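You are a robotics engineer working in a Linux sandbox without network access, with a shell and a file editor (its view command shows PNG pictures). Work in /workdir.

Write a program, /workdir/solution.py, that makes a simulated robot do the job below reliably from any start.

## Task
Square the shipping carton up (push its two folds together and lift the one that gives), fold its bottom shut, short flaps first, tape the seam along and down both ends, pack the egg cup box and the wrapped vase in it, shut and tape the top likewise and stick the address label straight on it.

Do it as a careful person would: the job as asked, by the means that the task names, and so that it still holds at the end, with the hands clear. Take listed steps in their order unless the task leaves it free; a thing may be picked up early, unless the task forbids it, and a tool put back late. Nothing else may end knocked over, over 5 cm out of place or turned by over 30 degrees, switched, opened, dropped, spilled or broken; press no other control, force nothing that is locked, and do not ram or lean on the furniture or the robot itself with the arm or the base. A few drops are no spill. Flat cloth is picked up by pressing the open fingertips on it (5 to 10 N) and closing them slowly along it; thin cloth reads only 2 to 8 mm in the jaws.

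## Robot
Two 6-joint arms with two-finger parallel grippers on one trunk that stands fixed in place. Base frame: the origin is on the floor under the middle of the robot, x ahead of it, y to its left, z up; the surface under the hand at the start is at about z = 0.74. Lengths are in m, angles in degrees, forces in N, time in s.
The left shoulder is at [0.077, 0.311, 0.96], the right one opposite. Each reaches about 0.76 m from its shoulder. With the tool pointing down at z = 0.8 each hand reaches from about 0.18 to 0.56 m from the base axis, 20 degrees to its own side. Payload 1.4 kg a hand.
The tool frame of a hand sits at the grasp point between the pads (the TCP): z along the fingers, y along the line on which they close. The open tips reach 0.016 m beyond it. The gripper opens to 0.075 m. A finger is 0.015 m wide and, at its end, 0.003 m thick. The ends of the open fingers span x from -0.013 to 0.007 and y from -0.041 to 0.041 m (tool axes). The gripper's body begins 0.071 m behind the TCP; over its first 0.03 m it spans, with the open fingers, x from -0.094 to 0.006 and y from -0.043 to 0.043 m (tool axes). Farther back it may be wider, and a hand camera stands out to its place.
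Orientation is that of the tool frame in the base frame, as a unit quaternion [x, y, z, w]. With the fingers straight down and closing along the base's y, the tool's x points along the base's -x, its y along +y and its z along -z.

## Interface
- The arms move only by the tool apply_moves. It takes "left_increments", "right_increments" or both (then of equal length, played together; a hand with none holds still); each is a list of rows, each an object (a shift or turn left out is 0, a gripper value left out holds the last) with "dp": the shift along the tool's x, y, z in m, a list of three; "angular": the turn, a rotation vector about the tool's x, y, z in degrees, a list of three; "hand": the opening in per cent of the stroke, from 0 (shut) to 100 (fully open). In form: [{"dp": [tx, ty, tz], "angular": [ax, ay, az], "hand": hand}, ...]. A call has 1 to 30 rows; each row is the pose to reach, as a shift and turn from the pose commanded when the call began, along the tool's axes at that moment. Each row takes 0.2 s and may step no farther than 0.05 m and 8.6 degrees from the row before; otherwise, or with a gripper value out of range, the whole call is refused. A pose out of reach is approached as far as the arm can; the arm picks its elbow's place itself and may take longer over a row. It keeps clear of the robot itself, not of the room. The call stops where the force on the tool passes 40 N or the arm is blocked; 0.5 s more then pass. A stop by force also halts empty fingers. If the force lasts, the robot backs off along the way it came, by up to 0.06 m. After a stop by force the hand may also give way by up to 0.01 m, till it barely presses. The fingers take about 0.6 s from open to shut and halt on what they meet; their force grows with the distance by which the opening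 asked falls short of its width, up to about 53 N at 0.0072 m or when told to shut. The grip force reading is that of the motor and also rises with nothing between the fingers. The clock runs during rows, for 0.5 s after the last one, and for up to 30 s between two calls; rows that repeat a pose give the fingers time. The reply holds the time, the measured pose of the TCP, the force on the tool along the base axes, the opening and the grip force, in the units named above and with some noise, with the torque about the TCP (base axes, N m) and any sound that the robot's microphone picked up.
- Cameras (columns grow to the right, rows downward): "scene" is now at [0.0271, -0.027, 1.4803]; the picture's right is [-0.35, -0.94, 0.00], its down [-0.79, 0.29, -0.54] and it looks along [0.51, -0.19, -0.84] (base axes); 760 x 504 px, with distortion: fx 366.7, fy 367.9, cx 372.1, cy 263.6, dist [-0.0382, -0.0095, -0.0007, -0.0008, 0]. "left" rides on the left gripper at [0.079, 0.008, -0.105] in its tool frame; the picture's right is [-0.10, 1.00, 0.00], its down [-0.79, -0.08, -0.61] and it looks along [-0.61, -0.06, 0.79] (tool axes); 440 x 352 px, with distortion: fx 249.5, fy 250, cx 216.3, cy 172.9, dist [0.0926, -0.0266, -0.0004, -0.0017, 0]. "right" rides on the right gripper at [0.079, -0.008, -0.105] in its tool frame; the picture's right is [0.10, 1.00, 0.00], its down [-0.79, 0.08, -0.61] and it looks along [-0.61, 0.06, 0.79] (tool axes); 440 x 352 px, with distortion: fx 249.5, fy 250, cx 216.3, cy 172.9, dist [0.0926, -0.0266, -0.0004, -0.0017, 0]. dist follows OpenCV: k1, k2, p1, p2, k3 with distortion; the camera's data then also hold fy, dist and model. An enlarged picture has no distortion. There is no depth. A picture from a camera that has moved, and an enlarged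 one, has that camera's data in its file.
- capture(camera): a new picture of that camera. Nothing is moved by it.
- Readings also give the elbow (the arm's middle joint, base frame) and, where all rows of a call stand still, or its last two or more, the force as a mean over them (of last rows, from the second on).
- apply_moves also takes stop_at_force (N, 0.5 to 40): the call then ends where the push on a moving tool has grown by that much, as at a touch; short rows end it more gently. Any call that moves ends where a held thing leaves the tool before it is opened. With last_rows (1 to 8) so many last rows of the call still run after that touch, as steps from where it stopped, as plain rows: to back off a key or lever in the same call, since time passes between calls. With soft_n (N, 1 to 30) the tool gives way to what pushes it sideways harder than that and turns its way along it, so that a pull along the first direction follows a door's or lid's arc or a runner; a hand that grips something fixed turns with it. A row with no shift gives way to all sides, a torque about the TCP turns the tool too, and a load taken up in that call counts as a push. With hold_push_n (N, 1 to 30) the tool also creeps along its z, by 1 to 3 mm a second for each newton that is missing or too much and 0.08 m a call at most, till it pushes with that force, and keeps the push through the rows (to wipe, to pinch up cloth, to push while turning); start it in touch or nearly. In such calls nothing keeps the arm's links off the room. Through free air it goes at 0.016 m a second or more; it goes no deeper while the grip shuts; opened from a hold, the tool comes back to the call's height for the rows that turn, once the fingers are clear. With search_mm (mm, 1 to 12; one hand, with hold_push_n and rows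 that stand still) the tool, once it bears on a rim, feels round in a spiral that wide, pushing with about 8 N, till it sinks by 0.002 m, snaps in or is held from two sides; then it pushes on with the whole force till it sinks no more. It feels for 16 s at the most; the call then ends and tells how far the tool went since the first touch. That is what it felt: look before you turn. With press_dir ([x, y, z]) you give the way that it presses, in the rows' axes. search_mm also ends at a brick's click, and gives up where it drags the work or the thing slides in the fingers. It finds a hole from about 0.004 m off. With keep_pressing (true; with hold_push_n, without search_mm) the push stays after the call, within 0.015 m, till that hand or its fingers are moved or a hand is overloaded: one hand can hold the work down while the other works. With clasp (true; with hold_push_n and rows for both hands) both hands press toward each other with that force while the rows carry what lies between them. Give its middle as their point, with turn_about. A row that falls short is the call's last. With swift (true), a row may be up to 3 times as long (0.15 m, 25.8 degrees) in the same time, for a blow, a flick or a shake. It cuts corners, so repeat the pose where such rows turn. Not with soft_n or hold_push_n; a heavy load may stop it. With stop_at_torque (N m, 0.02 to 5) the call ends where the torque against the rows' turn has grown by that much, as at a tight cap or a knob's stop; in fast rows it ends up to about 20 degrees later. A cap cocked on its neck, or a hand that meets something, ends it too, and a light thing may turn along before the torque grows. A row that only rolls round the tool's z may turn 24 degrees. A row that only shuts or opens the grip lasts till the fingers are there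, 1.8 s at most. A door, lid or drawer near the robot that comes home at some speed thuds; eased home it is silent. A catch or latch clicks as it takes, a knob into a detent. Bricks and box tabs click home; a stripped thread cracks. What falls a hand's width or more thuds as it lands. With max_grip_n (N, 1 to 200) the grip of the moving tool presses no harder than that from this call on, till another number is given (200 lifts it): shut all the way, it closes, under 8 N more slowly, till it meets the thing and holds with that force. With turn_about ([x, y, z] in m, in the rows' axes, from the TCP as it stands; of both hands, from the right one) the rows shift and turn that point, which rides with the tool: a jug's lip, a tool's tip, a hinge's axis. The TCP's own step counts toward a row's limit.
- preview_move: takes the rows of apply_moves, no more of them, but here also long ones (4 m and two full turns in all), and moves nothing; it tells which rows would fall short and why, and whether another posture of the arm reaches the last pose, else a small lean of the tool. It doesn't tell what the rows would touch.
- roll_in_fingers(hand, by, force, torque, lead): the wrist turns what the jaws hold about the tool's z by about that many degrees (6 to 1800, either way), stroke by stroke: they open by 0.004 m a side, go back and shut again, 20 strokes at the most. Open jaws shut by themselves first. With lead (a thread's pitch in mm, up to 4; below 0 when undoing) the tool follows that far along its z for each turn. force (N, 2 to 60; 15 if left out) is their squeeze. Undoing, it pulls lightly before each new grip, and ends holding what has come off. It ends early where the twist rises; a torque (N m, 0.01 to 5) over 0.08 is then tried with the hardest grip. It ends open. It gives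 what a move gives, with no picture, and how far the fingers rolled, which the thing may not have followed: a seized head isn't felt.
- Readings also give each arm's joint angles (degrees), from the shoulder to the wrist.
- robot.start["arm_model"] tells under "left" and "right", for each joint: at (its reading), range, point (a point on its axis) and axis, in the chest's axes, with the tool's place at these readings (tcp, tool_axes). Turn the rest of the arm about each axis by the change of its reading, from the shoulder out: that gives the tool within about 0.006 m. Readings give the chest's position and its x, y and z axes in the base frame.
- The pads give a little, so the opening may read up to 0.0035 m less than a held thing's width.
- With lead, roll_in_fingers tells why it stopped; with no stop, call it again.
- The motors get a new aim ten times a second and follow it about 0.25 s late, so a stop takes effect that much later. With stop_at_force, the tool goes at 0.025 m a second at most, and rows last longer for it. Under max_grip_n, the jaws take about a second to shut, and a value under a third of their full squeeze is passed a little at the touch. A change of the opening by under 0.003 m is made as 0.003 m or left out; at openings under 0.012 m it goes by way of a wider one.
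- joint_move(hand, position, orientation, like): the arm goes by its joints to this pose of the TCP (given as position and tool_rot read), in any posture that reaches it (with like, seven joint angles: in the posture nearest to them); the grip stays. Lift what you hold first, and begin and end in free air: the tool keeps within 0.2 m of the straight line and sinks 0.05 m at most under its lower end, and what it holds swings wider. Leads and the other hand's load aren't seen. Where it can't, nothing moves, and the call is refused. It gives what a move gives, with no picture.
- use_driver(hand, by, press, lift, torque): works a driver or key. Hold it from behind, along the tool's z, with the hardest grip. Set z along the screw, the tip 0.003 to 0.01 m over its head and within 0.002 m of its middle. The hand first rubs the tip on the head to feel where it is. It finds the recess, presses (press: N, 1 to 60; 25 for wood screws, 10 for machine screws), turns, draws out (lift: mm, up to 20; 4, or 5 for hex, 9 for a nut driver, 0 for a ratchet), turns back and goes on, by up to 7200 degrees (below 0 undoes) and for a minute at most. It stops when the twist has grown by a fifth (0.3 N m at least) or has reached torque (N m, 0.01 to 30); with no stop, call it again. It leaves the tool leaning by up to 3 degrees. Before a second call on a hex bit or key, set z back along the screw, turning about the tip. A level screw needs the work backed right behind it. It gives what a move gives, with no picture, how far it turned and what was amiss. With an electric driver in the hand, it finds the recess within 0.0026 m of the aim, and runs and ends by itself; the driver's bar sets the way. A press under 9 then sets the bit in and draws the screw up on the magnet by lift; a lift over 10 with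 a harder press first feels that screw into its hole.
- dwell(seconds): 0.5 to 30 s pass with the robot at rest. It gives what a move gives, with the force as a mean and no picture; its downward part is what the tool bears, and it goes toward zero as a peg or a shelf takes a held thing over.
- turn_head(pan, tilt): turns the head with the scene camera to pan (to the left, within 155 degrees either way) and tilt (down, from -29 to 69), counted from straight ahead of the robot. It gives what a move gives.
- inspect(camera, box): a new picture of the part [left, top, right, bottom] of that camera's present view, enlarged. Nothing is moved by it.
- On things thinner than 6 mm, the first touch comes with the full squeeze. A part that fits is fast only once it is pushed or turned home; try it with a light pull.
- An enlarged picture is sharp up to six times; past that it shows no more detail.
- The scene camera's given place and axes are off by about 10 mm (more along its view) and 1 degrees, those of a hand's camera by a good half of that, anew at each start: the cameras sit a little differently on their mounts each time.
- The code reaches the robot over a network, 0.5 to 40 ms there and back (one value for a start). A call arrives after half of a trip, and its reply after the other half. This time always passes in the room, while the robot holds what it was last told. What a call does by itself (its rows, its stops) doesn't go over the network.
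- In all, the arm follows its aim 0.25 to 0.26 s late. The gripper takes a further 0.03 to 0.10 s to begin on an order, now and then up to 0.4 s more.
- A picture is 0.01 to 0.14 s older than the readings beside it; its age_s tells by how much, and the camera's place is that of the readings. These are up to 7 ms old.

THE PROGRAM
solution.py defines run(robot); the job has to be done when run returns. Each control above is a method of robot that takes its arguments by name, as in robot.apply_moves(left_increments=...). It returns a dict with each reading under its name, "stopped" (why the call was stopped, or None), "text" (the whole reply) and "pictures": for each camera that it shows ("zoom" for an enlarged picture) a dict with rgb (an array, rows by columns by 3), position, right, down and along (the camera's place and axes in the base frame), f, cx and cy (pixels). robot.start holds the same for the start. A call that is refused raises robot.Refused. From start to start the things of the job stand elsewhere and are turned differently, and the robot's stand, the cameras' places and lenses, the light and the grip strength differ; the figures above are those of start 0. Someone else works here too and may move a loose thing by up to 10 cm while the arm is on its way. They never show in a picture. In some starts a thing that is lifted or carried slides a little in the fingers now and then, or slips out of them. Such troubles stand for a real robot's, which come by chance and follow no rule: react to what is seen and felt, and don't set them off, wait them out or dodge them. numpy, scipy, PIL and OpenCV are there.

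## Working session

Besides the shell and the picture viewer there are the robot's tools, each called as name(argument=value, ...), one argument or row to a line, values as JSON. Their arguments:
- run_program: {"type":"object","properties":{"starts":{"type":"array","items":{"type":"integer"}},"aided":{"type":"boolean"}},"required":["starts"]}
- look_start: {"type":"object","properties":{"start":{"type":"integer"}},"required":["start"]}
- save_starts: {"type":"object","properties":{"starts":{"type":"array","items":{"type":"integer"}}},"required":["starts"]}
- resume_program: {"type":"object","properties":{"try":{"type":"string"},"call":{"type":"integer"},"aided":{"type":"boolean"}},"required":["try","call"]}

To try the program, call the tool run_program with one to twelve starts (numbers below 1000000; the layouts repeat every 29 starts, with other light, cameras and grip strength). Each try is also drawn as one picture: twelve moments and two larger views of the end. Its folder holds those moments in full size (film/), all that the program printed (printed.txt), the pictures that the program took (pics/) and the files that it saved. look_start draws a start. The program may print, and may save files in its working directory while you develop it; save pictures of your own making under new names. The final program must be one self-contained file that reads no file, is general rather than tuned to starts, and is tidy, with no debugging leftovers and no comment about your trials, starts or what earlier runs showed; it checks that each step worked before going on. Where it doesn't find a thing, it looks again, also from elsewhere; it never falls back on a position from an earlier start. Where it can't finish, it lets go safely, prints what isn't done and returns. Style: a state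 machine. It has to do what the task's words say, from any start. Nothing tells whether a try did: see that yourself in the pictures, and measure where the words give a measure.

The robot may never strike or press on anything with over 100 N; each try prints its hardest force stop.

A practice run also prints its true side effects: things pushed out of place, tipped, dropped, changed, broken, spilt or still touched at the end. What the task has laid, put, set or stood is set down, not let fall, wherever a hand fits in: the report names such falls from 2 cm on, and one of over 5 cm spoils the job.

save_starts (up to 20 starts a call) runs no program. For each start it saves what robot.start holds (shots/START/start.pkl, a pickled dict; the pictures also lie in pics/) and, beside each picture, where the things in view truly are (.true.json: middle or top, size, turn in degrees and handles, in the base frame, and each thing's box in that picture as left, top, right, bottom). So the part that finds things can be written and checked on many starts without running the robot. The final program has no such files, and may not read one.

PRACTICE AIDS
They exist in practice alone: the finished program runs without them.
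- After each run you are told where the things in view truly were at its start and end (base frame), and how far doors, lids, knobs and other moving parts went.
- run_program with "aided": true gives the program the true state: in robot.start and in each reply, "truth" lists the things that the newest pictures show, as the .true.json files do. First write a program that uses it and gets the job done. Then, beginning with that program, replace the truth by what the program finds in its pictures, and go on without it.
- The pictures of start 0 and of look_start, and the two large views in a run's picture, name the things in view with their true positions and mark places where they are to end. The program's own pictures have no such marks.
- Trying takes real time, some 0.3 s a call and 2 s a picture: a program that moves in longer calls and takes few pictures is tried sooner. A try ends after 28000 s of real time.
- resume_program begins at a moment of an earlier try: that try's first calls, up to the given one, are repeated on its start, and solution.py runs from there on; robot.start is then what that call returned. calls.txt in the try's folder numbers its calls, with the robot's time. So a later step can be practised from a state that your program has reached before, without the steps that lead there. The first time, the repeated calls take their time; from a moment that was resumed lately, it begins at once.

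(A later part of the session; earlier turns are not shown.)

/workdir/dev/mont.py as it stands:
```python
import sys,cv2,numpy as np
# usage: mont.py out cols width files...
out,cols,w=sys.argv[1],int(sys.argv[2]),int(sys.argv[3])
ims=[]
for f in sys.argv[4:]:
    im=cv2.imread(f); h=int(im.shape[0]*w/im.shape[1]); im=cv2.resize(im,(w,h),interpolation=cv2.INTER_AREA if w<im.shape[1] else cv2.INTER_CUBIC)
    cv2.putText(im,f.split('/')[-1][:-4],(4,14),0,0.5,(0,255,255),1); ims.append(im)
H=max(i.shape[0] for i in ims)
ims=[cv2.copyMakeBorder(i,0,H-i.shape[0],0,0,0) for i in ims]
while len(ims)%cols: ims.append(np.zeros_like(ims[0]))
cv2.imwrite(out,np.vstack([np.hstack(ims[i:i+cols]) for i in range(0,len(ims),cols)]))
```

```bash
cd /workdir; cat dev/lib.py
```

```text
import numpy as np, json, pickle, os, time
from scipy.spatial.transform import Rotation as Rot
np.set_printoptions(precision=4,suppress=True,linewidth=170)
X,Y,Z=np.eye(3)
TABLE=0.74
def unit(v):
    v=np.asarray(v,float); return v/np.linalg.norm(v)
def rot(axis,deg):
    a=unit(axis); t=np.radians(deg)
    K=np.array([[0,-a[2],a[1]],[a[2],0,-a[0]],[-a[1],a[0],0]])
    return np.eye(3)+np.sin(t)*K+(1-np.cos(t))*K@K
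def rotvec(R): return np.degrees(Rot.from_matrix(R).as_rotvec())
def frame(z,y=None,x=None):
    z=unit(z)
    if y is not None:
        y=unit(np.asarray(y,float)-z*(z@y)); return np.column_stack([np.cross(y,z),y,z])
    x=unit(np.asarray(x,float)-z*(z@x)); return np.column_stack([x,np.cross(z,x),z])
def heading(deg): return np.array([np.cos(np.radians(deg)),np.sin(np.radians(deg)),0.])
def aim(az,down,roll=0):
    "tool z at azimuth az, pitched down; roll 0: jaws level, camera below/behind"
    return rot(Z,az)@rot(Y,down)@rot(X,roll)@np.array([[0,0,1.],[0,1,0],[-1,0,0]])
def wrap(a): return (a+180)%360-180
LO=np.array([-148,-88,2,-88,2,-118.]); HI=np.array([173,118,175,88,178,118.])
class Kin:
    "q: base yaw (ccw), shoulder, elbow, pitch, wrist yaw (ccw, 0 straight), roll"
    lo=np.array([-140,-88,2,-88,-88,-118.]); hi=np.array([140,118,175,88,88,118.])
    U,F,FO,WL,TL,TO,SO=0.264,0.245,0.06,0.074,0.1664,0.044,0.02
    def __init__(s,hand):
        s.sg=1 if hand=='left' else -1
        s.base=np.array([0.06,0.3*s.sg,0.96])
    def from_reading(s,j):
        return np.array([-s.sg*j[0],j[1],j[3],j[4],s.sg*(j[5]-90),-s.sg*j[6]])
    def chain(s,q):
        R=rot(Z,q[0]); sh=s.base+R@[s.SO,0,0]
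        R=R@rot(Y,q[1]); el=sh+R@[0,0,s.U]
        R=R@rot(Y,q[2]-90); w1=el+R@[s.F,0,s.FO]
        R=R@rot(Y,q[3]); w2=w1+R@[s.WL,0,0]; up=R[:,2]
        R=R@rot(Z,q[4])@rot(X,q[5]); p=w2+R@[s.TL,0,-s.TO]
        return p,R@np.array([[0,0,1.],[0,1,0],[-1,0,0]]),(sh,el,w1,w2,up)
    def fk(s,q): return s.chain(q)[:2]
    def ik(s,p,R):
        w=p-s.TL*R[:,2]-s.TO*R[:,0]-s.base
        q0=np.degrees(np.arctan2(w[1],w[0])); M=rot(Z,-q0)@R
        z=M[:,2]; q4=np.degrees(np.arcsin(np.clip(z[1],-1,1))); pit=np.degrees(np.arctan2(-z[2],z[0]))
        if pit<-120: pit+=360
        y=rot(Z,-q4)@rot(Y,-pit)@M[:,1]; q5=np.degrees(np.arctan2(y[2],y[1]))
        a=np.hypot(w[0],w[1])-s.SO-s.WL*np.cos(np.radians(pit)); b=w[2]+s.WL*np.sin(np.radians(pit))
        d=np.hypot(a,b); f=np.hypot(s.F,s.FO)
        c=(d*d-s.U**2-f*f)/(2*s.U*f)
        if abs(c)>1: return None
        e=np.arccos(c)
        q1=np.degrees(np.arctan2(a,b)-np.arctan2(f*np.sin(e),s.U+f*c)); q2=np.degrees(e+np.arctan2(s.FO,s.F))
        return np.array([q0,q1,q2,pit-(q1+q2-90),q4,q5])
    def margin(s,p,R):
        q=s.ik(p,R)
        if q is None: return -90.
        lo=s.lo.copy(); lo[2]=25
        return float(min((q-lo).min(),(s.hi-q).min()))

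STIFF=np.radians([80,80,80,10,10,10.])
FRICTION=np.array([0.2,1.0,0.7,0.8,0.75,0.75])
TCP=np.zeros(3); TIP=np.array([0,0,0.016])
class Goal:
    "tool point `at` to p, tool axes R, pushing there with force push"
    def __init__(s,p=None,R=None,grip=None,push=(0,0,0),at=TCP):
        s.p=None if p is None else np.array(p,float); s.R=R; s.grip=grip; s.push=None if push is None else np.array(push,float); s.at=np.array(at,float)
class Hand(Kin):
    def __init__(s,name):
        super().__init__(name); s.name=name; s.grip=100.; s.weight=0.; s.com=np.zeros(3); s.way=np.zeros(6); s.bias=np.zeros(6); s.wrench=np.zeros(6)
    def read(s,r):
        n=s.name
        s.p=np.array(r[n+'_position']); s.R=Rot.from_quat(r[n+'_tool_rot']).as_matrix()
        s.force=np.array(r[n+'_ft_force']); s.torque=np.array(r[n+'_wrist_torque']); s.width=r[n+'_width']
        s.q=s.from_reading(r[n+'_joint angles']); s.gf=r[n+'_grasp_force']
    def sync(s):
        s.cp,s.cR=s.p.copy(),s.R.copy(); s.wp,s.wR=s.p.copy(),s.R.copy(); s.wrench=np.zeros(6); s.way=np.zeros(6); s.bias=np.zeros(6)
    def at(s,pt): return s.p+s.R@pt
    def aimed(s,pt): return s.wp+s.wR@pt
    def jac(s,q):
        p,R,(sh,el,w1,w2,up)=s.chain(q); side=rot(Z,q[0])@Y
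        ax=np.array([Z,side,side,side,up,R[:,2]]); pt=np.array([s.base,sh,el,w1,w2,w2])
        return np.vstack([np.cross(ax,p-pt).T,ax.T])
    def offset(s,q,R,wrench):
        lift=s.weight*Z
        return s.jac(q).T@(wrench+np.r_[lift,np.cross(R@s.com,lift)])/STIFF
    def observe(s,gain=0.8):
        "split the joints' lag into friction and load, and start the next move from where they are"
        lag=s.ik(s.cp,s.cR)-s.q-s.offset(s.q,s.R,s.wrench); step=s.q-getattr(s,'before',s.q)
        if not getattr(s,'short',False): step=np.where(np.abs(s.way)>0.99,s.way,0)
        s.bias=np.where(np.abs(step)>0.3,s.bias+gain*(lag-FRICTION*np.sign(step)-s.bias),np.clip(s.bias,lag-FRICTION,lag+FRICTION))
        s.way=np.clip((lag-s.bias)/FRICTION,-1,1); s.origin=s.q; s.before=s.q; s.short=True
    def felt(s):
        "force and torque that the tool exerts, from how far the joints trail"
        tau=STIFF*(s.ik(s.cp,s.cR)-s.q-FRICTION*s.way-s.offset(s.q,s.R,np.zeros(6)))
        return np.linalg.solve(s.jac(s.q).T,tau)
def slerp(A,B,t): return Rot.from_rotvec(Rot.from_matrix(B@A.T).as_rotvec()*t).as_matrix()@A
def angle(A,B): return float(np.linalg.norm(rotvec(A@B.T)))
class Bot:
    def __init__(s,robot,state=None):
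        s.r=robot; s.L=Hand('left'); s.R=Hand('right'); s.n=0; s.truth={}; s.mem={}
        if state is None:
            s.take(robot.start); s.L.sync(); s.R.sync()
        else:
            s.__dict__.update(pickle.load(open(state,'rb'))); s.take(robot.start)
    def save(s,name):
        pickle.dump({k:v for k,v in s.__dict__.items() if k not in('r','last')},open(f'{name}.state','wb')); print('CHECKPOINT',name,'call',s.n)
    def take(s,r):
        s.last=r
        if 'left_position' in r: s.L.read(r); s.R.read(r); s.t=r['time_s']
        for line in r.get('text','').splitlines():
            if any(k in line.lower() for k in('sound','heard','microphone')): print('  ~',line[:200])
        for t in r.get('truth') or []: s.truth[t['name']]=t
        return r
    def call(s,name,**k):
        s.n+=1
        return s.take(getattr(s.r,name)(**k))
    def move(s,*legs,speed=0.15,turn=35,swing=False,**opt):
        "legs: dicts hand -> Goal, played one after the other"
        hands=[h for h in(s.L,s.R) if any(h in leg for leg in legs)]
        rows={h:[] for h in hands}
        for leg in legs:
            spans={}; n=1
            for h in hands:
                g=leg.get(h) or Goal(push=None)
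                R1=h.wR if g.R is None else g.R; a0=h.aimed(g.at); a1=a0 if g.p is None else g.p; p1=a1-R1@g.at
                w1=h.wrench if g.push is None else np.r_[g.push,np.cross(R1@g.at,g.push)]
                q0,q1=h.ik(h.wp,h.wR),h.ik(p1,R1)
                if q1 is None: raise RuntimeError('unreachable %s %s'%(h.name,p1))
                n=max(n,np.linalg.norm(p1-h.wp)/(0.2*speed),np.linalg.norm(a1-a0)/(0.2*speed),angle(R1,h.wR)/(0.2*turn),np.abs(w1-h.wrench)[:3].max()/4)
                if swing: n=max(n,np.abs(q1-q0).max()/(0.2*turn))
                spans[h]=(g,R1,a0,a1,p1,w1,q0,q1)
            n=int(np.ceil(n-1e-6))
            for h,(g,R1,a0,a1,p1,w1,q0,q1) in spans.items():
                last=q0 if getattr(h,'origin',None) is None else h.origin; h.origin=None
                for i in range(1,n+1):
                    t=i/n
                    if swing: q=q0+(q1-q0)*t; R=h.fk(q)[1]
                    else:
                        R=slerp(h.wR,R1,t); q=h.ik(a0+(a1-a0)*t-R@g.at,R)
                        if q is None: raise RuntimeError('unreachable on the way %s'%h.name)
                    h.way=np.clip(h.way+(q-last)/0.4,-1,1); last=q
                    qc=q+h.offset(q,R,h.wrench+(w1-h.wrench)*t)+FRICTION*h.way+h.bias
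                    lo=h.lo+1; lo[2]=20
                    if (qc<lo).any() or (qc>h.hi-1).any(): print('!! limit',h.name,np.round(qc))
                    rows[h].append((np.clip(qc,lo,h.hi-1),g.grip))
                h.wp,h.wR,h.wrench=p1,R1,w1
        return s.send(rows,**opt)
    def send(s,rows,**opt):
        hands=list(rows); prev={h:h.ik(h.cp,h.cR) for h in hands}; poses={h:[] for h in hands}
        for i in range(len(rows[hands[0]])):
            k=1
            for h in hands:
                (pa,Ra),(pb,Rb)=h.fk(prev[h]),h.fk(rows[h][i][0])
                k=max(k,int(np.ceil(max(np.linalg.norm(pb-pa)/0.046,angle(Ra,Rb)/8))))
            for h in hands:
                q,grip=rows[h][i]
                poses[h]+=[(*h.fk(prev[h]+(q-prev[h])*j/k),grip) for j in range(1,k+1)]; prev[h]=q
        for i in range(0,len(poses[hands[0]]),30):
            k={}
            for h in hands:
                inc=k[h.name+'_increments']=[]
                for p,R,grip in poses[h][i:i+30]:
                    inc.append({'dp':(h.cR.T@(p-h.cp)).tolist(),'angular':rotvec(h.cR.T@R).tolist()})
                    if grip is not None: inc[-1]['hand']=h.grip=float(grip)
            for h in hands: h.before=h.q
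            r=s.call('apply_moves',**k,**opt)
            for h in hands: h.short=len(poses[h])-i<=6
            for h in hands: h.cp,h.cR=poses[h][i:i+30][-1][:2]
            if r['stopped']:
                print('STOP',r['stopped'])
                for h in hands: h.sync()
                return False
        return True
    def go(s,h,*a,speed=0.15,turn=35,swing=False,opt={},**k): return s.move({h:Goal(*a,**k)},speed=speed,turn=turn,swing=swing,**opt)
    def fly(s,h,*a,**k): return s.go(h,*a,speed=0.22,turn=40,swing=True,**k)
    def jaws(s,h,g,**opt): return s.move({h:Goal(grip=g,push=None)},**opt)
    def settle(s,*hands,n=3,tol=0.003):
        for i in range(n):
            off=[h for h in hands if np.linalg.norm(h.wp-h.p)>tol or angle(h.wR,h.R)>1.5]
            if not off: break
            for h in off: h.observe()
            s.move({h:Goal(push=None) for h in off})
    def pic(s,cam): return s.call('capture',camera=cam)['pictures'][cam]
    def zoom(s,cam,P,size,ref):
        d=np.array(P)-ref['position']; z=d@ref['along']; H,W=ref['shape']
        u,v=ref['cx']+ref['f']*(d@ref['right'])/z,ref['cy']+ref['f']*(d@ref['down'])/z
        w=min(size*ref['f']/z,W); hh=w*H/W
        u=np.clip(u,w/2,W-w/2); v=np.clip(v,hh/2,H-hh/2)
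        return s.call('inspect',camera=cam,box=[int(u-w/2),int(v-hh/2),int(u+w/2),int(v+hh/2)])['pictures']['zoom']
    def head(s,pan,tilt):
        s.call('turn_head',pan=pan,tilt=tilt); p=s.pic('scene'); s.ref={k:v for k,v in p.items() if k!='rgb'}; s.ref['shape']=p['rgb'].shape[:2]; return p
    def look(s,P,size=0.5): return s.zoom('scene',P,size,s.ref)
    def show(s,*hs,tag=''):
        for h in hs: print(f'[{s.n}]{tag} {h.name[0]}',np.round(h.p,3),'d',np.round((h.p-h.wp)*1000).astype(int),np.round(rotvec(h.R@h.wR.T)).astype(int),'F',h.force,'w',h.width)
def _snap(s,name,P,size=0.5):
    import cv2
    p=s.look(P,size); cv2.imwrite(f's{s.n:03d}_{name}.png',p['rgb'][:,:,::-1]); return p
def _hsnap(s,name,cam):
    import cv2
    p=s.pic(cam); cv2.imwrite(f's{s.n:03d}_{name}.png',p['rgb'][::-1,::-1,::-1]); return p
def _tr(s,n):
    t=s.truth.get(n); return None if t is None else {k:t[k] for k in('centre','yaw','tilt','foot_top_z','handles','size') if k in t}
def _angles(s):
    return ' '.join(n.replace('shipping carton ','').replace(' flap','').replace('bottom','B').replace('top','T')+'=%d'%t['now'] for n,t in sorted(s.truth.items()) if 'now' in t and any(k in n for k in s.mem.get('watch',('bottom','left wall'))))
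Bot.snap=_snap; Bot.hsnap=_hsnap; Bot.tr=_tr; Bot.angles=_angles

def steep(h,p,roll=0,az=None,most=90,room=12,at=TIP):
    "steepest tool pose with joint room at point p"
    p=np.array(p,float); d=p-h.base; a=np.degrees(np.arctan2(d[1],d[0])) if az is None else az
    for down in range(most,0,-3):
        R=aim(a,down,roll)
        if h.margin(p-R@at,R)>=room: return R
    raise RuntimeError('no pose')
def _hzoom(s,name,cam,P,size):
    import cv2
    p=s.pic(cam); ref={k:v for k,v in p.items() if k!='rgb'}; ref['shape']=p['rgb'].shape[:2]
    p=s.zoom(cam,P,size,ref); cv2.imwrite(f's{s.n:03d}_{name}.png',p['rgb'][::-1,::-1,::-1]); return p
Bot.hzoom=_hzoom
def _track(s,*legs,gain=0.8,tol=0.005,tries=1,each=None,**k):
    "play the legs one call each, taking up what the joints trail"
    for leg in legs:
        for i in range(tries):
            for h in leg: h.observe(gain)
            if not s.move(leg,**k): return False
            if all(np.linalg.norm(h.at(g.at)-h.aimed(g.at))<tol for h,g in leg.items()): break
        if each: each()
    return True
Bot.track=_track
def _pushing(h):
    "force at the tip that explains the joints' lag"
    J=h.jac(h.q); r=h.R@TIP; Jt=J[:3]+np.cross(J[3:].T,r).T
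    lag=h.ik(h.cp,h.cR)-h.q-h.offset(h.q,h.R,np.zeros(6))-FRICTION*h.way
    return np.linalg.lstsq(Jt.T/STIFF[:,None],lag,rcond=None)[0]
Hand.pushing=_pushing
```

```bash
cd /workdir; cat dev/steps0.py; cat dev/exp.py
```

```text
from lib import *
def carton(b):
    t=b.truth['shipping carton']; return np.array(t['centre']),t['yaw']
def shift_item(b,name,to,yaw_to):
    L=b.L; t=b.truth[name]; c=np.array(t['centre'])
    def pose(p,yaw):
        best=None
        for lean in range(-50,51,5):
            for sg in(1,-1):
                y=sg*heading(yaw+90); R=frame(rot(y,lean)@-Z,y=y); m=min(L.margin(p,R),L.margin(p+0.08*Z,R))
                if m>10 and (best is None or abs(lean)<best[0]): best=(abs(lean),R)
        return best[1]
    R=pose(c,t['yaw'])
    b.fly(L,c+0.09*Z,R,100); b.go(L,c+0.004*Z); b.show(L); b.jaws(L,0,max_grip_n=20); b.show(L)
    if not b.go(L,c+0.08*Z) or L.width<0.03 and L.gf>0:
        b.jaws(L,100); b.go(L,c+0.12*Z); b.go(L,[0.35,0.4,0.95]); b.look(c,0.5); return shift_item(b,name,to,yaw_to)
    R2=rot(Z,yaw_to)@R
    b.go(L,np.r_[to,c[2]+0.08],R2); b.go(L,np.r_[to,c[2]+0.002],speed=0.08); b.jaws(L,100,max_grip_n=200); b.go(L,np.r_[to,c[2]+0.09])
def gun_frame(b):
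    t=b.truth['red tape gun']; u=-heading(t['yaw']); v=np.cross(Z,u)
    return np.array(t['centre'])-0.035*u-0.009*v,u,v
def fetch_gun(b,lean=42,at=0.1,deep=0.012):
    R=b.R; o,u,v=gun_frame(b)
    M=frame(-Z*np.cos(np.radians(lean))+v*np.sin(np.radians(lean)),x=-u); p=o+at*u+0.026*v+deep*M[:,2]
    b.mem['gun_home']=(p,M)
    b.fly(R,p-0.04*M[:,2]+0.08*Z,M,70); b.go(R,p-0.03*M[:,2]+0.02*Z); b.go(R,p,speed=0.05); b.show(R)
    b.jaws(R,0,max_grip_n=200); b.show(R)
    R.weight=3.7; R.com=np.array([at-0.015,0.02,-deep])
    b.go(R,p+0.14*Z-0.04*M[:,2],speed=0.08); b.show(R)
    b.mem['roller']=np.array([at+0.106,0.035,-deep])
def gun_pose(az,alpha):
    "tool axes with the gun plane upright, tool pointing along az, handle leaning toward travel"
    return aim(az,0,-alpha)
def tube(b):
    "fold A, ex, ey, opening angle of a tube lying on its front wall"
    t=b.truth['shipping carton']; ex=heading(t['yaw']); A=np.array(t['centre'])-0.1*ex; A[2]=TABLE
    return A,ex,np.cross(Z,ex),b.truth['shipping carton left wall']['now'],t['yaw']
def sin(a): return np.sin(np.radians(a))
def cos(a): return np.cos(np.radians(a))
def overfold(b,top=122,log=True):
    L,R=b.L,b.R; A,ex,ey,th0,yaw=tube(b); B=A+0.202*ex+0.002*Z
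    ML=rot(ey,-58)@aim(yaw+90,62,0); MR=rot(ey,8)@aim(yaw+90,52,0)
    FACE=np.array([-0.003,0.010,-0.014]); EDGE=np.array([-0.003,0.003,0.016])
    def push(th,gap=0,k=1):
        w=cos(th)*ex+sin(th)*Z; r=0.143 if th<77 else 0.113
        d=unit(0.2*ex+r*w); tau=min(0.4,0.009*(th-th0)+0.05); F=-k*d*tau/(r*np.linalg.norm(np.cross(w,d)))
        return Goal(B+r*w+gap*ex,MR,0,push=F,at=FACE if th<77 else EDGE)
    g=push(th0,0.03,0)
    b.move({L:Goal(A-0.04*ex+0.1*Z,ML,0,at=EDGE),R:Goal(g.p+0.08*Z,MR,0,at=FACE)},swing=True,speed=0.22,turn=40)
    b.move({L:Goal(A-0.015*ex+0.015*Z,at=EDGE),R:g}); b.settle(L,R)
    b.go(L,A-0.012*ex,at=EDGE,speed=0.03); b.go(L,at=EDGE,push=-8*Z)
    def rep(th):
        if log: b.snap(f'o{th}',A+0.08*ex+0.05*Z,0.55); print(th,tube(b)[3],tube(b)[0],b.truth['shipping carton']['tilt'],R.force,R.at(EDGE)-R.aimed(EDGE))
    B=B-0.012*ex
    b.move({R:push(th0)},speed=0.05); rep(int(th0))
    b.move(*[{R:push(t)} for t in range(int(th0)+10,96,10)],speed=0.08); rep(90)
    b.move(*[{R:push(t)} for t in(100,110,top)],speed=0.08); rep(top)
    b.move(*[{R:push(t,0,f)} for t,f in((105,0.6),(90,0.3),(78,0))],{R:push(78,0.05,0),L:Goal(A-0.06*ex+0.03*Z,at=EDGE)},speed=0.08)
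    b.go(L,A-0.14*ex+0.2*Z,aim(0,70),at=EDGE,swing=True); rep(0)
def shove(b,to):
    L=b.L; A,ex,ey,th0,yaw=tube(b); M=rot(ey,-15)@aim(-90,90,0); to=np.r_[to,TABLE]; turn=rot(Z,-90-yaw)
    M=rot(Z,yaw+90)@aim(-90,60,180)
    b.fly(L,A-0.05*ex+0.1*Z,M,100,at=TIP); b.go(L,A-0.02*ex+0.018*Z,at=TIP); b.go(L,A+0.01*ex+0.018*Z,at=TIP,speed=0.06)
    b.go(L,to+0.008*(turn@ex)+0.018*Z,turn@M,at=TIP,speed=0.08); b.go(L,to+0.05*Y+0.05*Z,at=TIP)
def vfold(b,top=137,hold=20):
    L,R=b.L,b.R; A,ex,ey,th0,yaw=tube(b); B=A+0.202*ex+0.002*Z
    ML=rot(ey,-58)@aim(yaw+90,62,0); EDGE=np.array([-0.003,0.003,0.016]); half=0.022
    def push(th,gap=0,k=1):
        w=cos(th)*ex+sin(th)*Z; C=B+0.142*w; be=th/2; d=-cos(be)*ex-sin(be)*Z
        fd=-unit(0.2*ex+0.14*w) if th<100 else -cos(fb:=min(88,42+1.5*(th-100)))*ex-sin(fb)*Z
        tau=min(0.45,0.009*(th-th0)+0.05); F=k*fd*tau/(0.14*np.linalg.norm(np.cross(w,fd)))
        return Goal(C+(half*cos(be)/sin(be)-gap)*d,rot(ey,90-be)@aim(yaw+90,78,0),2*half/0.075*100,push=F,at=TIP)
    g=push(th0,0.06,0)
    b.move({L:Goal(A-0.04*ex+0.06*Z,ML,0,at=EDGE),R:Goal(g.p+0.05*Z,g.R,g.grip,at=TIP)},swing=True,speed=0.22,turn=40)
    b.move({L:Goal(A-0.015*ex+0.015*Z,at=EDGE),R:g}); b.settle(L,R)
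    b.go(L,A-0.012*ex,at=EDGE,speed=0.03); b.go(L,at=EDGE,push=-8*Z)
    def rep(th):
        b.snap(f'v{th}',A+0.08*ex+0.05*Z,0.55); print(th,tube(b)[3],tube(b)[0],b.truth['shipping carton']['tilt'],R.force,R.at(TIP)-R.aimed(TIP))
    B=B-0.012*ex
    b.move({R:push(th0)},speed=0.05); rep(int(th0))
    b.move(*[{R:push(t)} for t in np.linspace(th0,118,6)[1:]],speed=0.08); rep(118)
    b.move({R:push(126),L:Goal(A-0.014*ex+0.004*Z,at=EDGE)},{R:push(132),L:Goal(A-0.08*ex+0.01*Z,at=EDGE)},{R:push(top),L:Goal(A-0.14*ex+0.03*Z,at=EDGE)},speed=0.1)
    b.go(R,push=-20*Z-1.5*ex,at=TIP); [b.call("dwell",seconds=min(30,hold-t)) for t in range(0,hold,30)]
    rep(top)
    b.move(*[{R:push(t,0,f)} for t,f in((132,0.6),(120,0.3),(105,0))],{R:push(95,0.06,0)},speed=0.08); rep(0)
def turn_box(b,c,yaw,far,to,yaw_to,g=24,f=9,dbg=True):
    "pinch the short walls at c, `far` before the edge that stays down; roll the near end up; set down over `to`"
    L,R=b.L,b.R; c=np.array(c,float); h0=c[2]-TABLE; to=np.r_[to,TABLE+far]
    def leg(c,yaw,pitch,gap=0,f=0):
        ex=heading(yaw); u=cos(pitch)*np.cross(Z,ex)-sin(pitch)*Z; out={}
        for h,n in((L,ex),(R,-ex)):
            out[h]=Goal(c-(0.105+gap)*n,frame(sin(g)*u+cos(g)*n,x=-u),0,push=f*n+(f>0)*0.3*Z,at=TIP)
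        return out
    b.move(leg(c+0.1*Z,yaw,50,0.04),swing=True,speed=0.22,turn=40); b.move(leg(c,yaw,35,0.03)); b.settle(L,R)
    b.move(leg(c,yaw,35),leg(c,yaw,35,0,f),speed=0.04); b.show(L,R)
    r=np.hypot(far,h0); a0=np.degrees(np.arctan2(h0,far))
    for part in((10,20,30,45),(60,75,90)):
        b.move(*[leg(np.r_[(c+(to-c)*a/90)[:2],TABLE+r*sin(a0+a)+0.004],yaw+(yaw_to-yaw)*a/90,35+a*0.92,0,f) for a in part],speed=0.08,turn=25)
        if dbg: b.show(L,R); b.snap('turn',to,0.7); print(b.tr('shipping carton'))
    b.move(leg(to-0.003*Z,yaw_to,118,0,f),leg(to,yaw_to,118),leg(to,yaw_to,118,0.03),speed=0.04); b.move(leg(to+0.03*Z,yaw_to,80,0.08))
    b.snap('down',to,0.7); print(b.tr('shipping carton'),b.angles())
def stand_up(b,to=(0.42,0.0),dbg=True):
    R=b.R; A,ex,ey,th,yaw=tube(b); top=A+(0.1+0.14*cos(th))*ex+(0.14*sin(th)+0.0035)*Z
    p0=top-0.105*ey+0.018*ex; p1=np.array([to[0]+0.071,to[1]-0.018,0]); M0=aim(yaw+90+50,0,-90)
    def pose(a,bend,dz=0):
        t=a/90; y=yaw+(-90-yaw)*t; p=p0+(p1-p0)*t; p[2]=TABLE+np.hypot(0.228,0.143)*sin(32.1+a)+dz
        return Goal(p,rot(-heading(y),a+bend)@rot(Z,y-yaw)@M0)
    g=pose(0,22,0.006); back=-0.06*ey+0.018*Z
    b.go(b.L,[0.35,0.35,0.95],aim(0,70),swing=True)
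    b.fly(R,g.p+back+0.06*ex+0.04*Z,rot(-ex,12)@g.R,60); b.go(R,g.p+0.75*back+0.03*ex,rot(-ex,8)@g.R); b.settle(R); b.go(R,g.p,g.R,speed=0.06); b.settle(R); b.show(R)
    b.jaws(R,0,max_grip_n=25); b.show(R); b.snap('pinch',top,0.6); R.weight=0.6
    for part in((10,20,30,45),(60,75,90)):
        b.move(*[{R:pose(a,max(12,22-a/3))} for a in part],speed=0.08,turn=25)
        if dbg: b.show(R); b.snap('turn',top,0.7); print(b.tr('shipping carton'))
    R.weight=0; b.move({R:pose(90,0,-0.003)},speed=0.04); b.jaws(R,50,max_grip_n=200); b.go(R,R.wp-0.07*R.wR[:,2]); b.go(R,[0.35,-0.25,1.0],aim(0,60),swing=True)
    b.snap('down',top,0.7); print(b.tr('shipping carton'),b.angles())
def box(b):
    "centre of a standing carton on the table, long axis pointing right"
    l,r=(np.array(b.truth[f'shipping carton {s} wall']['centre']) for s in('left','right'))
    ex=unit((r-l)*[1,1,0]); ex=ex if ex[1]<0 else -ex; c=(l+r)/2; top=c[2]+0.055; c[2]=TABLE
    return c,ex,np.cross(Z,ex),top,np.degrees(np.arctan2(ex[1],ex[0]))
def short_flaps(b,last=150,hold=15,r=0.045):
    L,R=b.L,b.R; c,ex,ey,top,yaw=box(b)
    def leg(ph,f=0,gap=0,dz=0):
        out={}; pitch=np.interp(ph,[0,90,130],[40,55,60])
        for h,n,off in((L,ex,-0.004),(R,-ex,0.004)):
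            w=sin(ph)*n+cos(ph)*Z; d=cos(ph)*n-sin(ph)*Z; p=c-0.1*n+off*ey; p[2]=top+dz
            M=frame((cos(pitch)*n-sin(pitch)*Z)*cos(14)+ey*sin(14),x=-sin(pitch)*n-cos(pitch)*Z)
            out[h]=Goal(p+r*w-(0.004+gap)*d,M,0,push=f*d,at=[0.003,0,0.016])
        return out
    def rep(t): b.snap(t,c+0.15*Z,0.55); print(t,b.angles(),box(b)[0]); b.show(L,R); print(L.pushing(),R.pushing())
    b.move(leg(0,0,0.05,0.04),swing=True,speed=0.22,turn=40); b.move(leg(0,0,0.02)); b.settle(L,R)
    b.move(leg(0),speed=0.04)
    b.track(leg(10,1),leg(20,1.5),leg(30,2),leg(45,2),speed=0.04); rep('s45')
    b.track(leg(60,2.5),leg(75,3),leg(90,3),speed=0.04); rep('s90')
    b.track(leg(105,3),leg(120,3.5),leg(135,4),speed=0.04); rep('s135')
    b.track(leg(last,4.5),leg(last,4.5),speed=0.04); rep('slast'); b.call('dwell',seconds=hold); rep('sheld')
    L.bias*=0; R.bias*=0
    b.move(leg(130,2),leg(110,1),leg(90,0),leg(70,0,0.02),leg(30,0,0.05,0.04),speed=0.08); rep('sfree')
def long_flaps(b,hold=10):
    L,R=b.L,b.R; c,ex,ey,top,yaw=box(b)
    def on(x,z,f=0):
        out={}; ph=max(0,np.degrees(np.arctan2(x,z)))
        for h,n,az,s,thick in((L,-ey,yaw,0.004,0.005*cos(ph)),(R,ey,yaw+180-30,0,0)):
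            p=c+(x-0.075-thick)*n+s*ex; p[2]=top+0.003+z
            out[h]=Goal(p,aim(az,35),0,push=f*(cos(ph)*n-sin(ph)*Z),at=TIP)
        return out
    def rep(t='l'):
        b.snap(t,c+0.15*Z,0.55); c2,e2,n2,_,y2=box(b); print(t,b.angles(),c2,round(y2),'tilt',b.truth['shipping carton']['tilt'],*[np.round([(h.at(TIP)-c2)@n2,h.at(TIP)[2]-top],3) for h in(L,R)],L.pushing().round(1),R.pushing().round(1))
    L.bias*=0; R.bias*=0
    b.move(on(-0.03,0.09),speed=0.15,turn=40); b.move(on(-0.025,0.046)); b.settle(L,R)
    b.track(on(-0.01,0.046),on(0,0.046),speed=0.04)
    arc=[(0.008,0.046,3),(0.02,0.045,5),(0.032,0.041,5.5),(0.043,0.032,5.5),(0.05,0.022,5.5),(0.053,0.011,5.5),(0.053,0.002,6)]
    b.track(*[on(*k) for k in arc],speed=0.04,tries=2,each=rep)
    b.move(on(0.053,0,8)); rep()
    b.call('dwell',seconds=hold)
    L.bias*=0; R.bias*=0
    b.move(*[on(*k) for k in((0.05,0.012,2),(0.045,0.03,0),(0.035,0.07))],speed=0.08); b.move({L:Goal(L.wp-0.13*ex+0.02*Z),R:Goal(R.wp+0.15*ex+0.03*Z)}); rep('lfree')
def roller_in_hand(b):
    R=b.R; t=b.truth['red tape gun']; c=R.R.T@(np.array(t['centre'])-R.p); h=R.R.T@(np.array(t['handles'][0])-R.p)
    u=unit((h-c)*[1,0,1]); return c-0.141*u+0.052*Y,u,c,h
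def hold_seam(b,at,f=14,first=True):
    L=b.L; c,ex,ey,top,yaw=b.mem['box']; p=c+at*ex; p[2]=top+0.004; M=aim(yaw,50)
    if first:
        b.go(L,p+0.07*Z-0.03*ex,M,60,at=TIP); b.go(L,p+0.04*Z,at=TIP); b.settle(L)
    b.go(L,p+0.02*Z,at=TIP,speed=0.05); b.go(L,p,at=TIP,push=-f*Z,speed=0.04)
def taper(b):
    "goal maker: roller centre at (s along ex, z over the top), lean, push (toward travel, down)"
    c,ex,ey,top,yaw=b.mem['box']; rl,u=b.mem['roller'],b.mem['u']; G=frame(np.cross(-u,Y),y=Y)
    def at(s,z,alpha=0,ft=0,fd=0,side=0):
        p=c+s*ex+side*ey; p[2]=top+0.001+z
        return Goal(p,gun_pose(yaw+90,alpha)@G.T,push=-ft*ex-fd*Z,at=rl)
    def where():
        d=b.R.at(rl)-c; return np.round([d@ex,d[2]+TABLE-top,d@ey],3),np.round(rotvec(b.R.R@b.R.wR.T))
    return at,where
from lib import *
from steps0 import *
def run(robot):
    b=Bot(robot,'/workdir/runs/054_start0/half.state'); L,R=b.L,b.R
    c,ex,ey,top,yaw=b.mem['box']
    at,where=taper(b)
    def rep(t): print(t,*where(),R.force,R.pushing().round(1),b.angles(),box(b)[0]); b.hsnap(t,'left')
    b.go(L,at=TIP); b.go(L,L.wp+0.03*Z); L.bias*=0
    b.fly(L,[0.5,0.25,0.97],aim(-60,40),100); rep('free')
    b.move({R:at(-0.04,0.0125,0,0,7)},speed=0.03); rep('roll')
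    b.move({R:at(-0.04,0.0125)},{R:at(-0.06,0.045)},speed=0.03); rep('lift')
    b.move({R:at(-0.06,0.02)},{R:at(-0.065,0.0125,0,0,5)},speed=0.03); rep('down')
    for a in(-25,-40,-52):
        b.move({R:at(-0.065,0.0125,a,0,5)},speed=0.06,turn=15); rep(f'a{a}')
    print(b.last.keys())
    b.move({R:at(-0.065,0.0125,a)},{R:at(-0.07,0.07,-30)},speed=0.04); rep('off'); b.snap('off',c+0.17*Z,0.45)
```

```bash
cd /workdir; ls runs/004*/ runs/005*/ runs/005*/pics runs/055*/ | head -80; cat dev/ms.sh dev/dry.py dev/vis.py
```

```text
runs/004_start0/:
calls.txt
film
film.png
pics
printed.txt
solution.py

runs/005_start0/:
calls.txt
film
film.png
pics
printed.txt
solution.py

runs/005_start0/pics:
000_left.json
000_left.png
000_right.json
000_right.png
000_scene.json
000_scene.png
003_scene.json
003_scene.png
004_zoom.json
004_zoom.png
005_zoom.json
005_zoom.png
006_zoom.json
006_zoom.png
009_right.json
009_right.png
014_right.json
014_right.png
018_right.json
018_right.png

runs/055_start0/:
calls.txt
film
film.png
pics
printed.txt
s242_free.png
s244_roll.png
s246_lift.png
s248_down.png
s250_a-25.png
s252_a-40.png
s254_a-52.png
s256_off.png
s257_off.png
solution.py
#!/bin/bash
# ms.sh [cols width [glob]] : montage of the newest run's snaps
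cd /workdir; D=$(ls -dt runs/*/ | head -1); rm -f tmp/c.png
python3 dev/mont.py tmp/c.png ${1:-3} ${2:-500} $(ls $D${3:-s[0-9]*.png}) && echo $D
import sys; sys.path.insert(0,'/workdir/dev')
from lib import *
import lib, exp, io, contextlib
os.chdir('/workdir/tmp')
class Fake:
    def __init__(s):
        s.start=pickle.load(open('/workdir/shots/0/start.pkl','rb')); s.start['truth']=json.load(open('/workdir/shots/0/pics/000_scene.true.json'))['things']; s.pic=s.start['pictures']['scene']
    def __getattr__(s,name):
        def f(**k):
            return {'stopped':None,'text':'','pictures':{c:s.pic for c in('scene','left','right','zoom')}}
        return f

def send(s,rows,**o):
    for h,r in rows.items():
        ms=[h.margin(*h.fk(q)) for q,_ in r]; i=int(np.argmin(ms))
        f=sys._getframe(1)
        while 'lib.py' in f.f_code.co_filename: f=f.f_back
        if ms[i]<6: print('line',f.f_lineno,h.name,'margin',round(ms[i]),h.fk(r[i][0])[0],np.round(r[i][0]))
        h.cp,h.cR=h.fk(r[-1][0]); h.p,h.R=h.wp.copy(),h.wR.copy(); h.q=h.ik(h.p,h.R)
    return True
Bot.send=send; Bot.show=lambda *a,**k:None; Bot.snap=lambda *a,**k:None; Bot.hsnap=lambda *a,**k:None; Bot.save=lambda *a:None
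_init=Bot.__init__
def init(s,robot,state=None):
    if state: robot.start={}
    _init(s,robot,state)
Bot.__init__=init
lib.print=lambda *a,**k:None; exp.print=lambda *a,**k:None
exp.run(Fake()); print('dry ok')
import numpy as np, cv2, json
def load(path):
    p=json.load(open(path[:-4]+'.json')); p={k:(np.array(v) if isinstance(v,list) else v) for k,v in p.items()}
    p['rgb']=cv2.imread(path)[:,:,::-1].copy(); return p
def project(p,P):
    d=np.asarray(P,float)-p['position']; z=d@p['along']; x=d@p['right']/z; y=d@p['down']/z
    if 'dist' in p:
        k1,k2,p1,p2,k3=p['dist']; r=x*x+y*y; g=1+r*(k1+r*(k2+r*k3))
        x,y=x*g+2*p1*x*y+p2*(r+2*x*x),y*g+p1*(r+2*y*y)+2*p2*x*y
    return np.stack([p['cx']+p['f']*x,p['cy']+p.get('fy',p['f'])*y],-1)
def rectify(p,o,ex,ey,w,h,res):
    u,v=np.meshgrid((np.arange(int(w/res))+.5)*res-w/2,(np.arange(int(h/res))+.5)*res-h/2)
    m=project(p,np.asarray(o)+u[...,None]*ex+v[...,None]*ey).astype(np.float32)
    return cv2.remap(p['rgb'],m[...,0],m[...,1],cv2.INTER_LINEAR)
```

View /workdir/tmp/c.png

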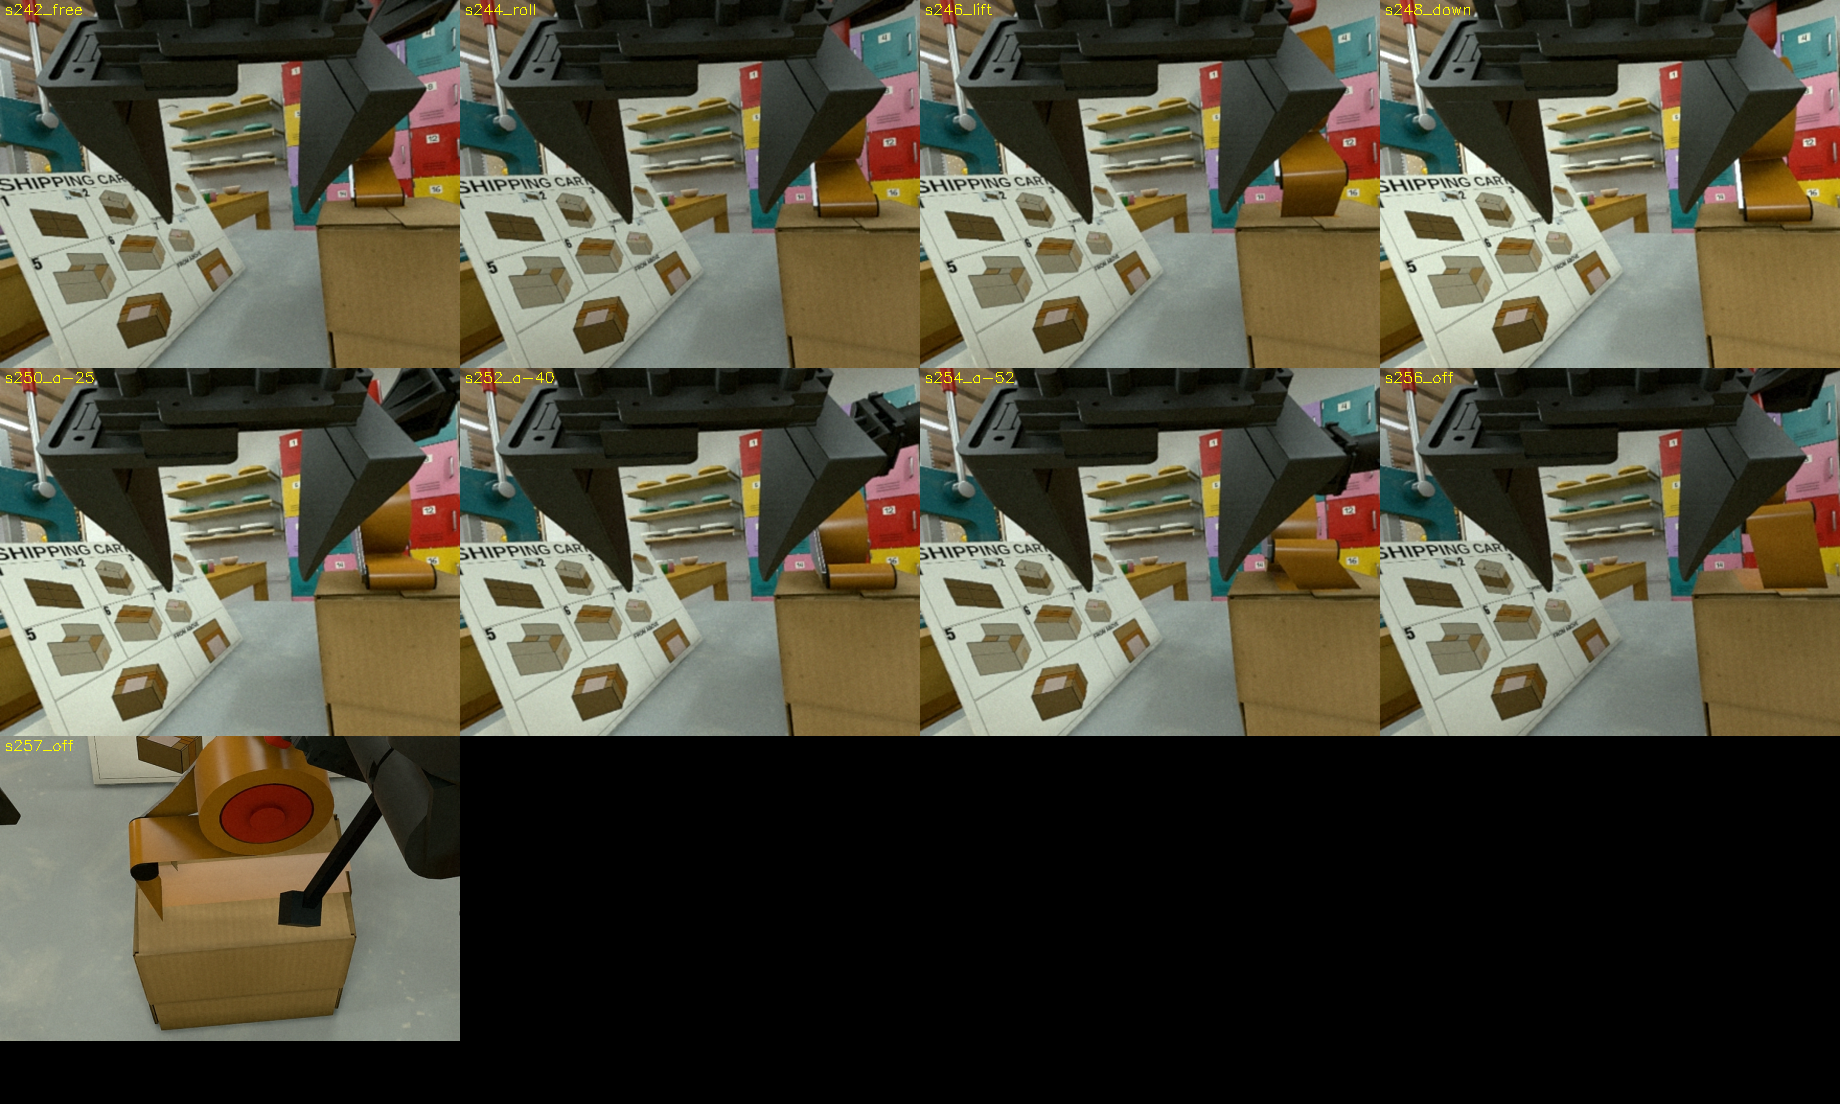

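```bash
cd /workdir; ls runs/004_start0/pics; python3 dev/mont.py tmp/c.png 3 640 runs/004_start0/pics/*zoom.png runs/005_start0/pics/*zoom.png runs/005_start0/pics/009_right.png runs/005_start0/pics/014_right.png runs/005_start0/pics/018_right.png
```

```text
000_left.json
000_left.png
000_right.json
000_right.png
000_scene.json
000_scene.png
004_scene.json
004_scene.png
005_zoom.json
005_zoom.png
006_zoom.json
006_zoom.png
007_zoom.json
007_zoom.png
008_zoom.json
008_zoom.png
009_zoom.json
009_zoom.png
010_zoom.json
010_zoom.png
011_zoom.json
011_zoom.png
012_zoom.json
012_zoom.png
```

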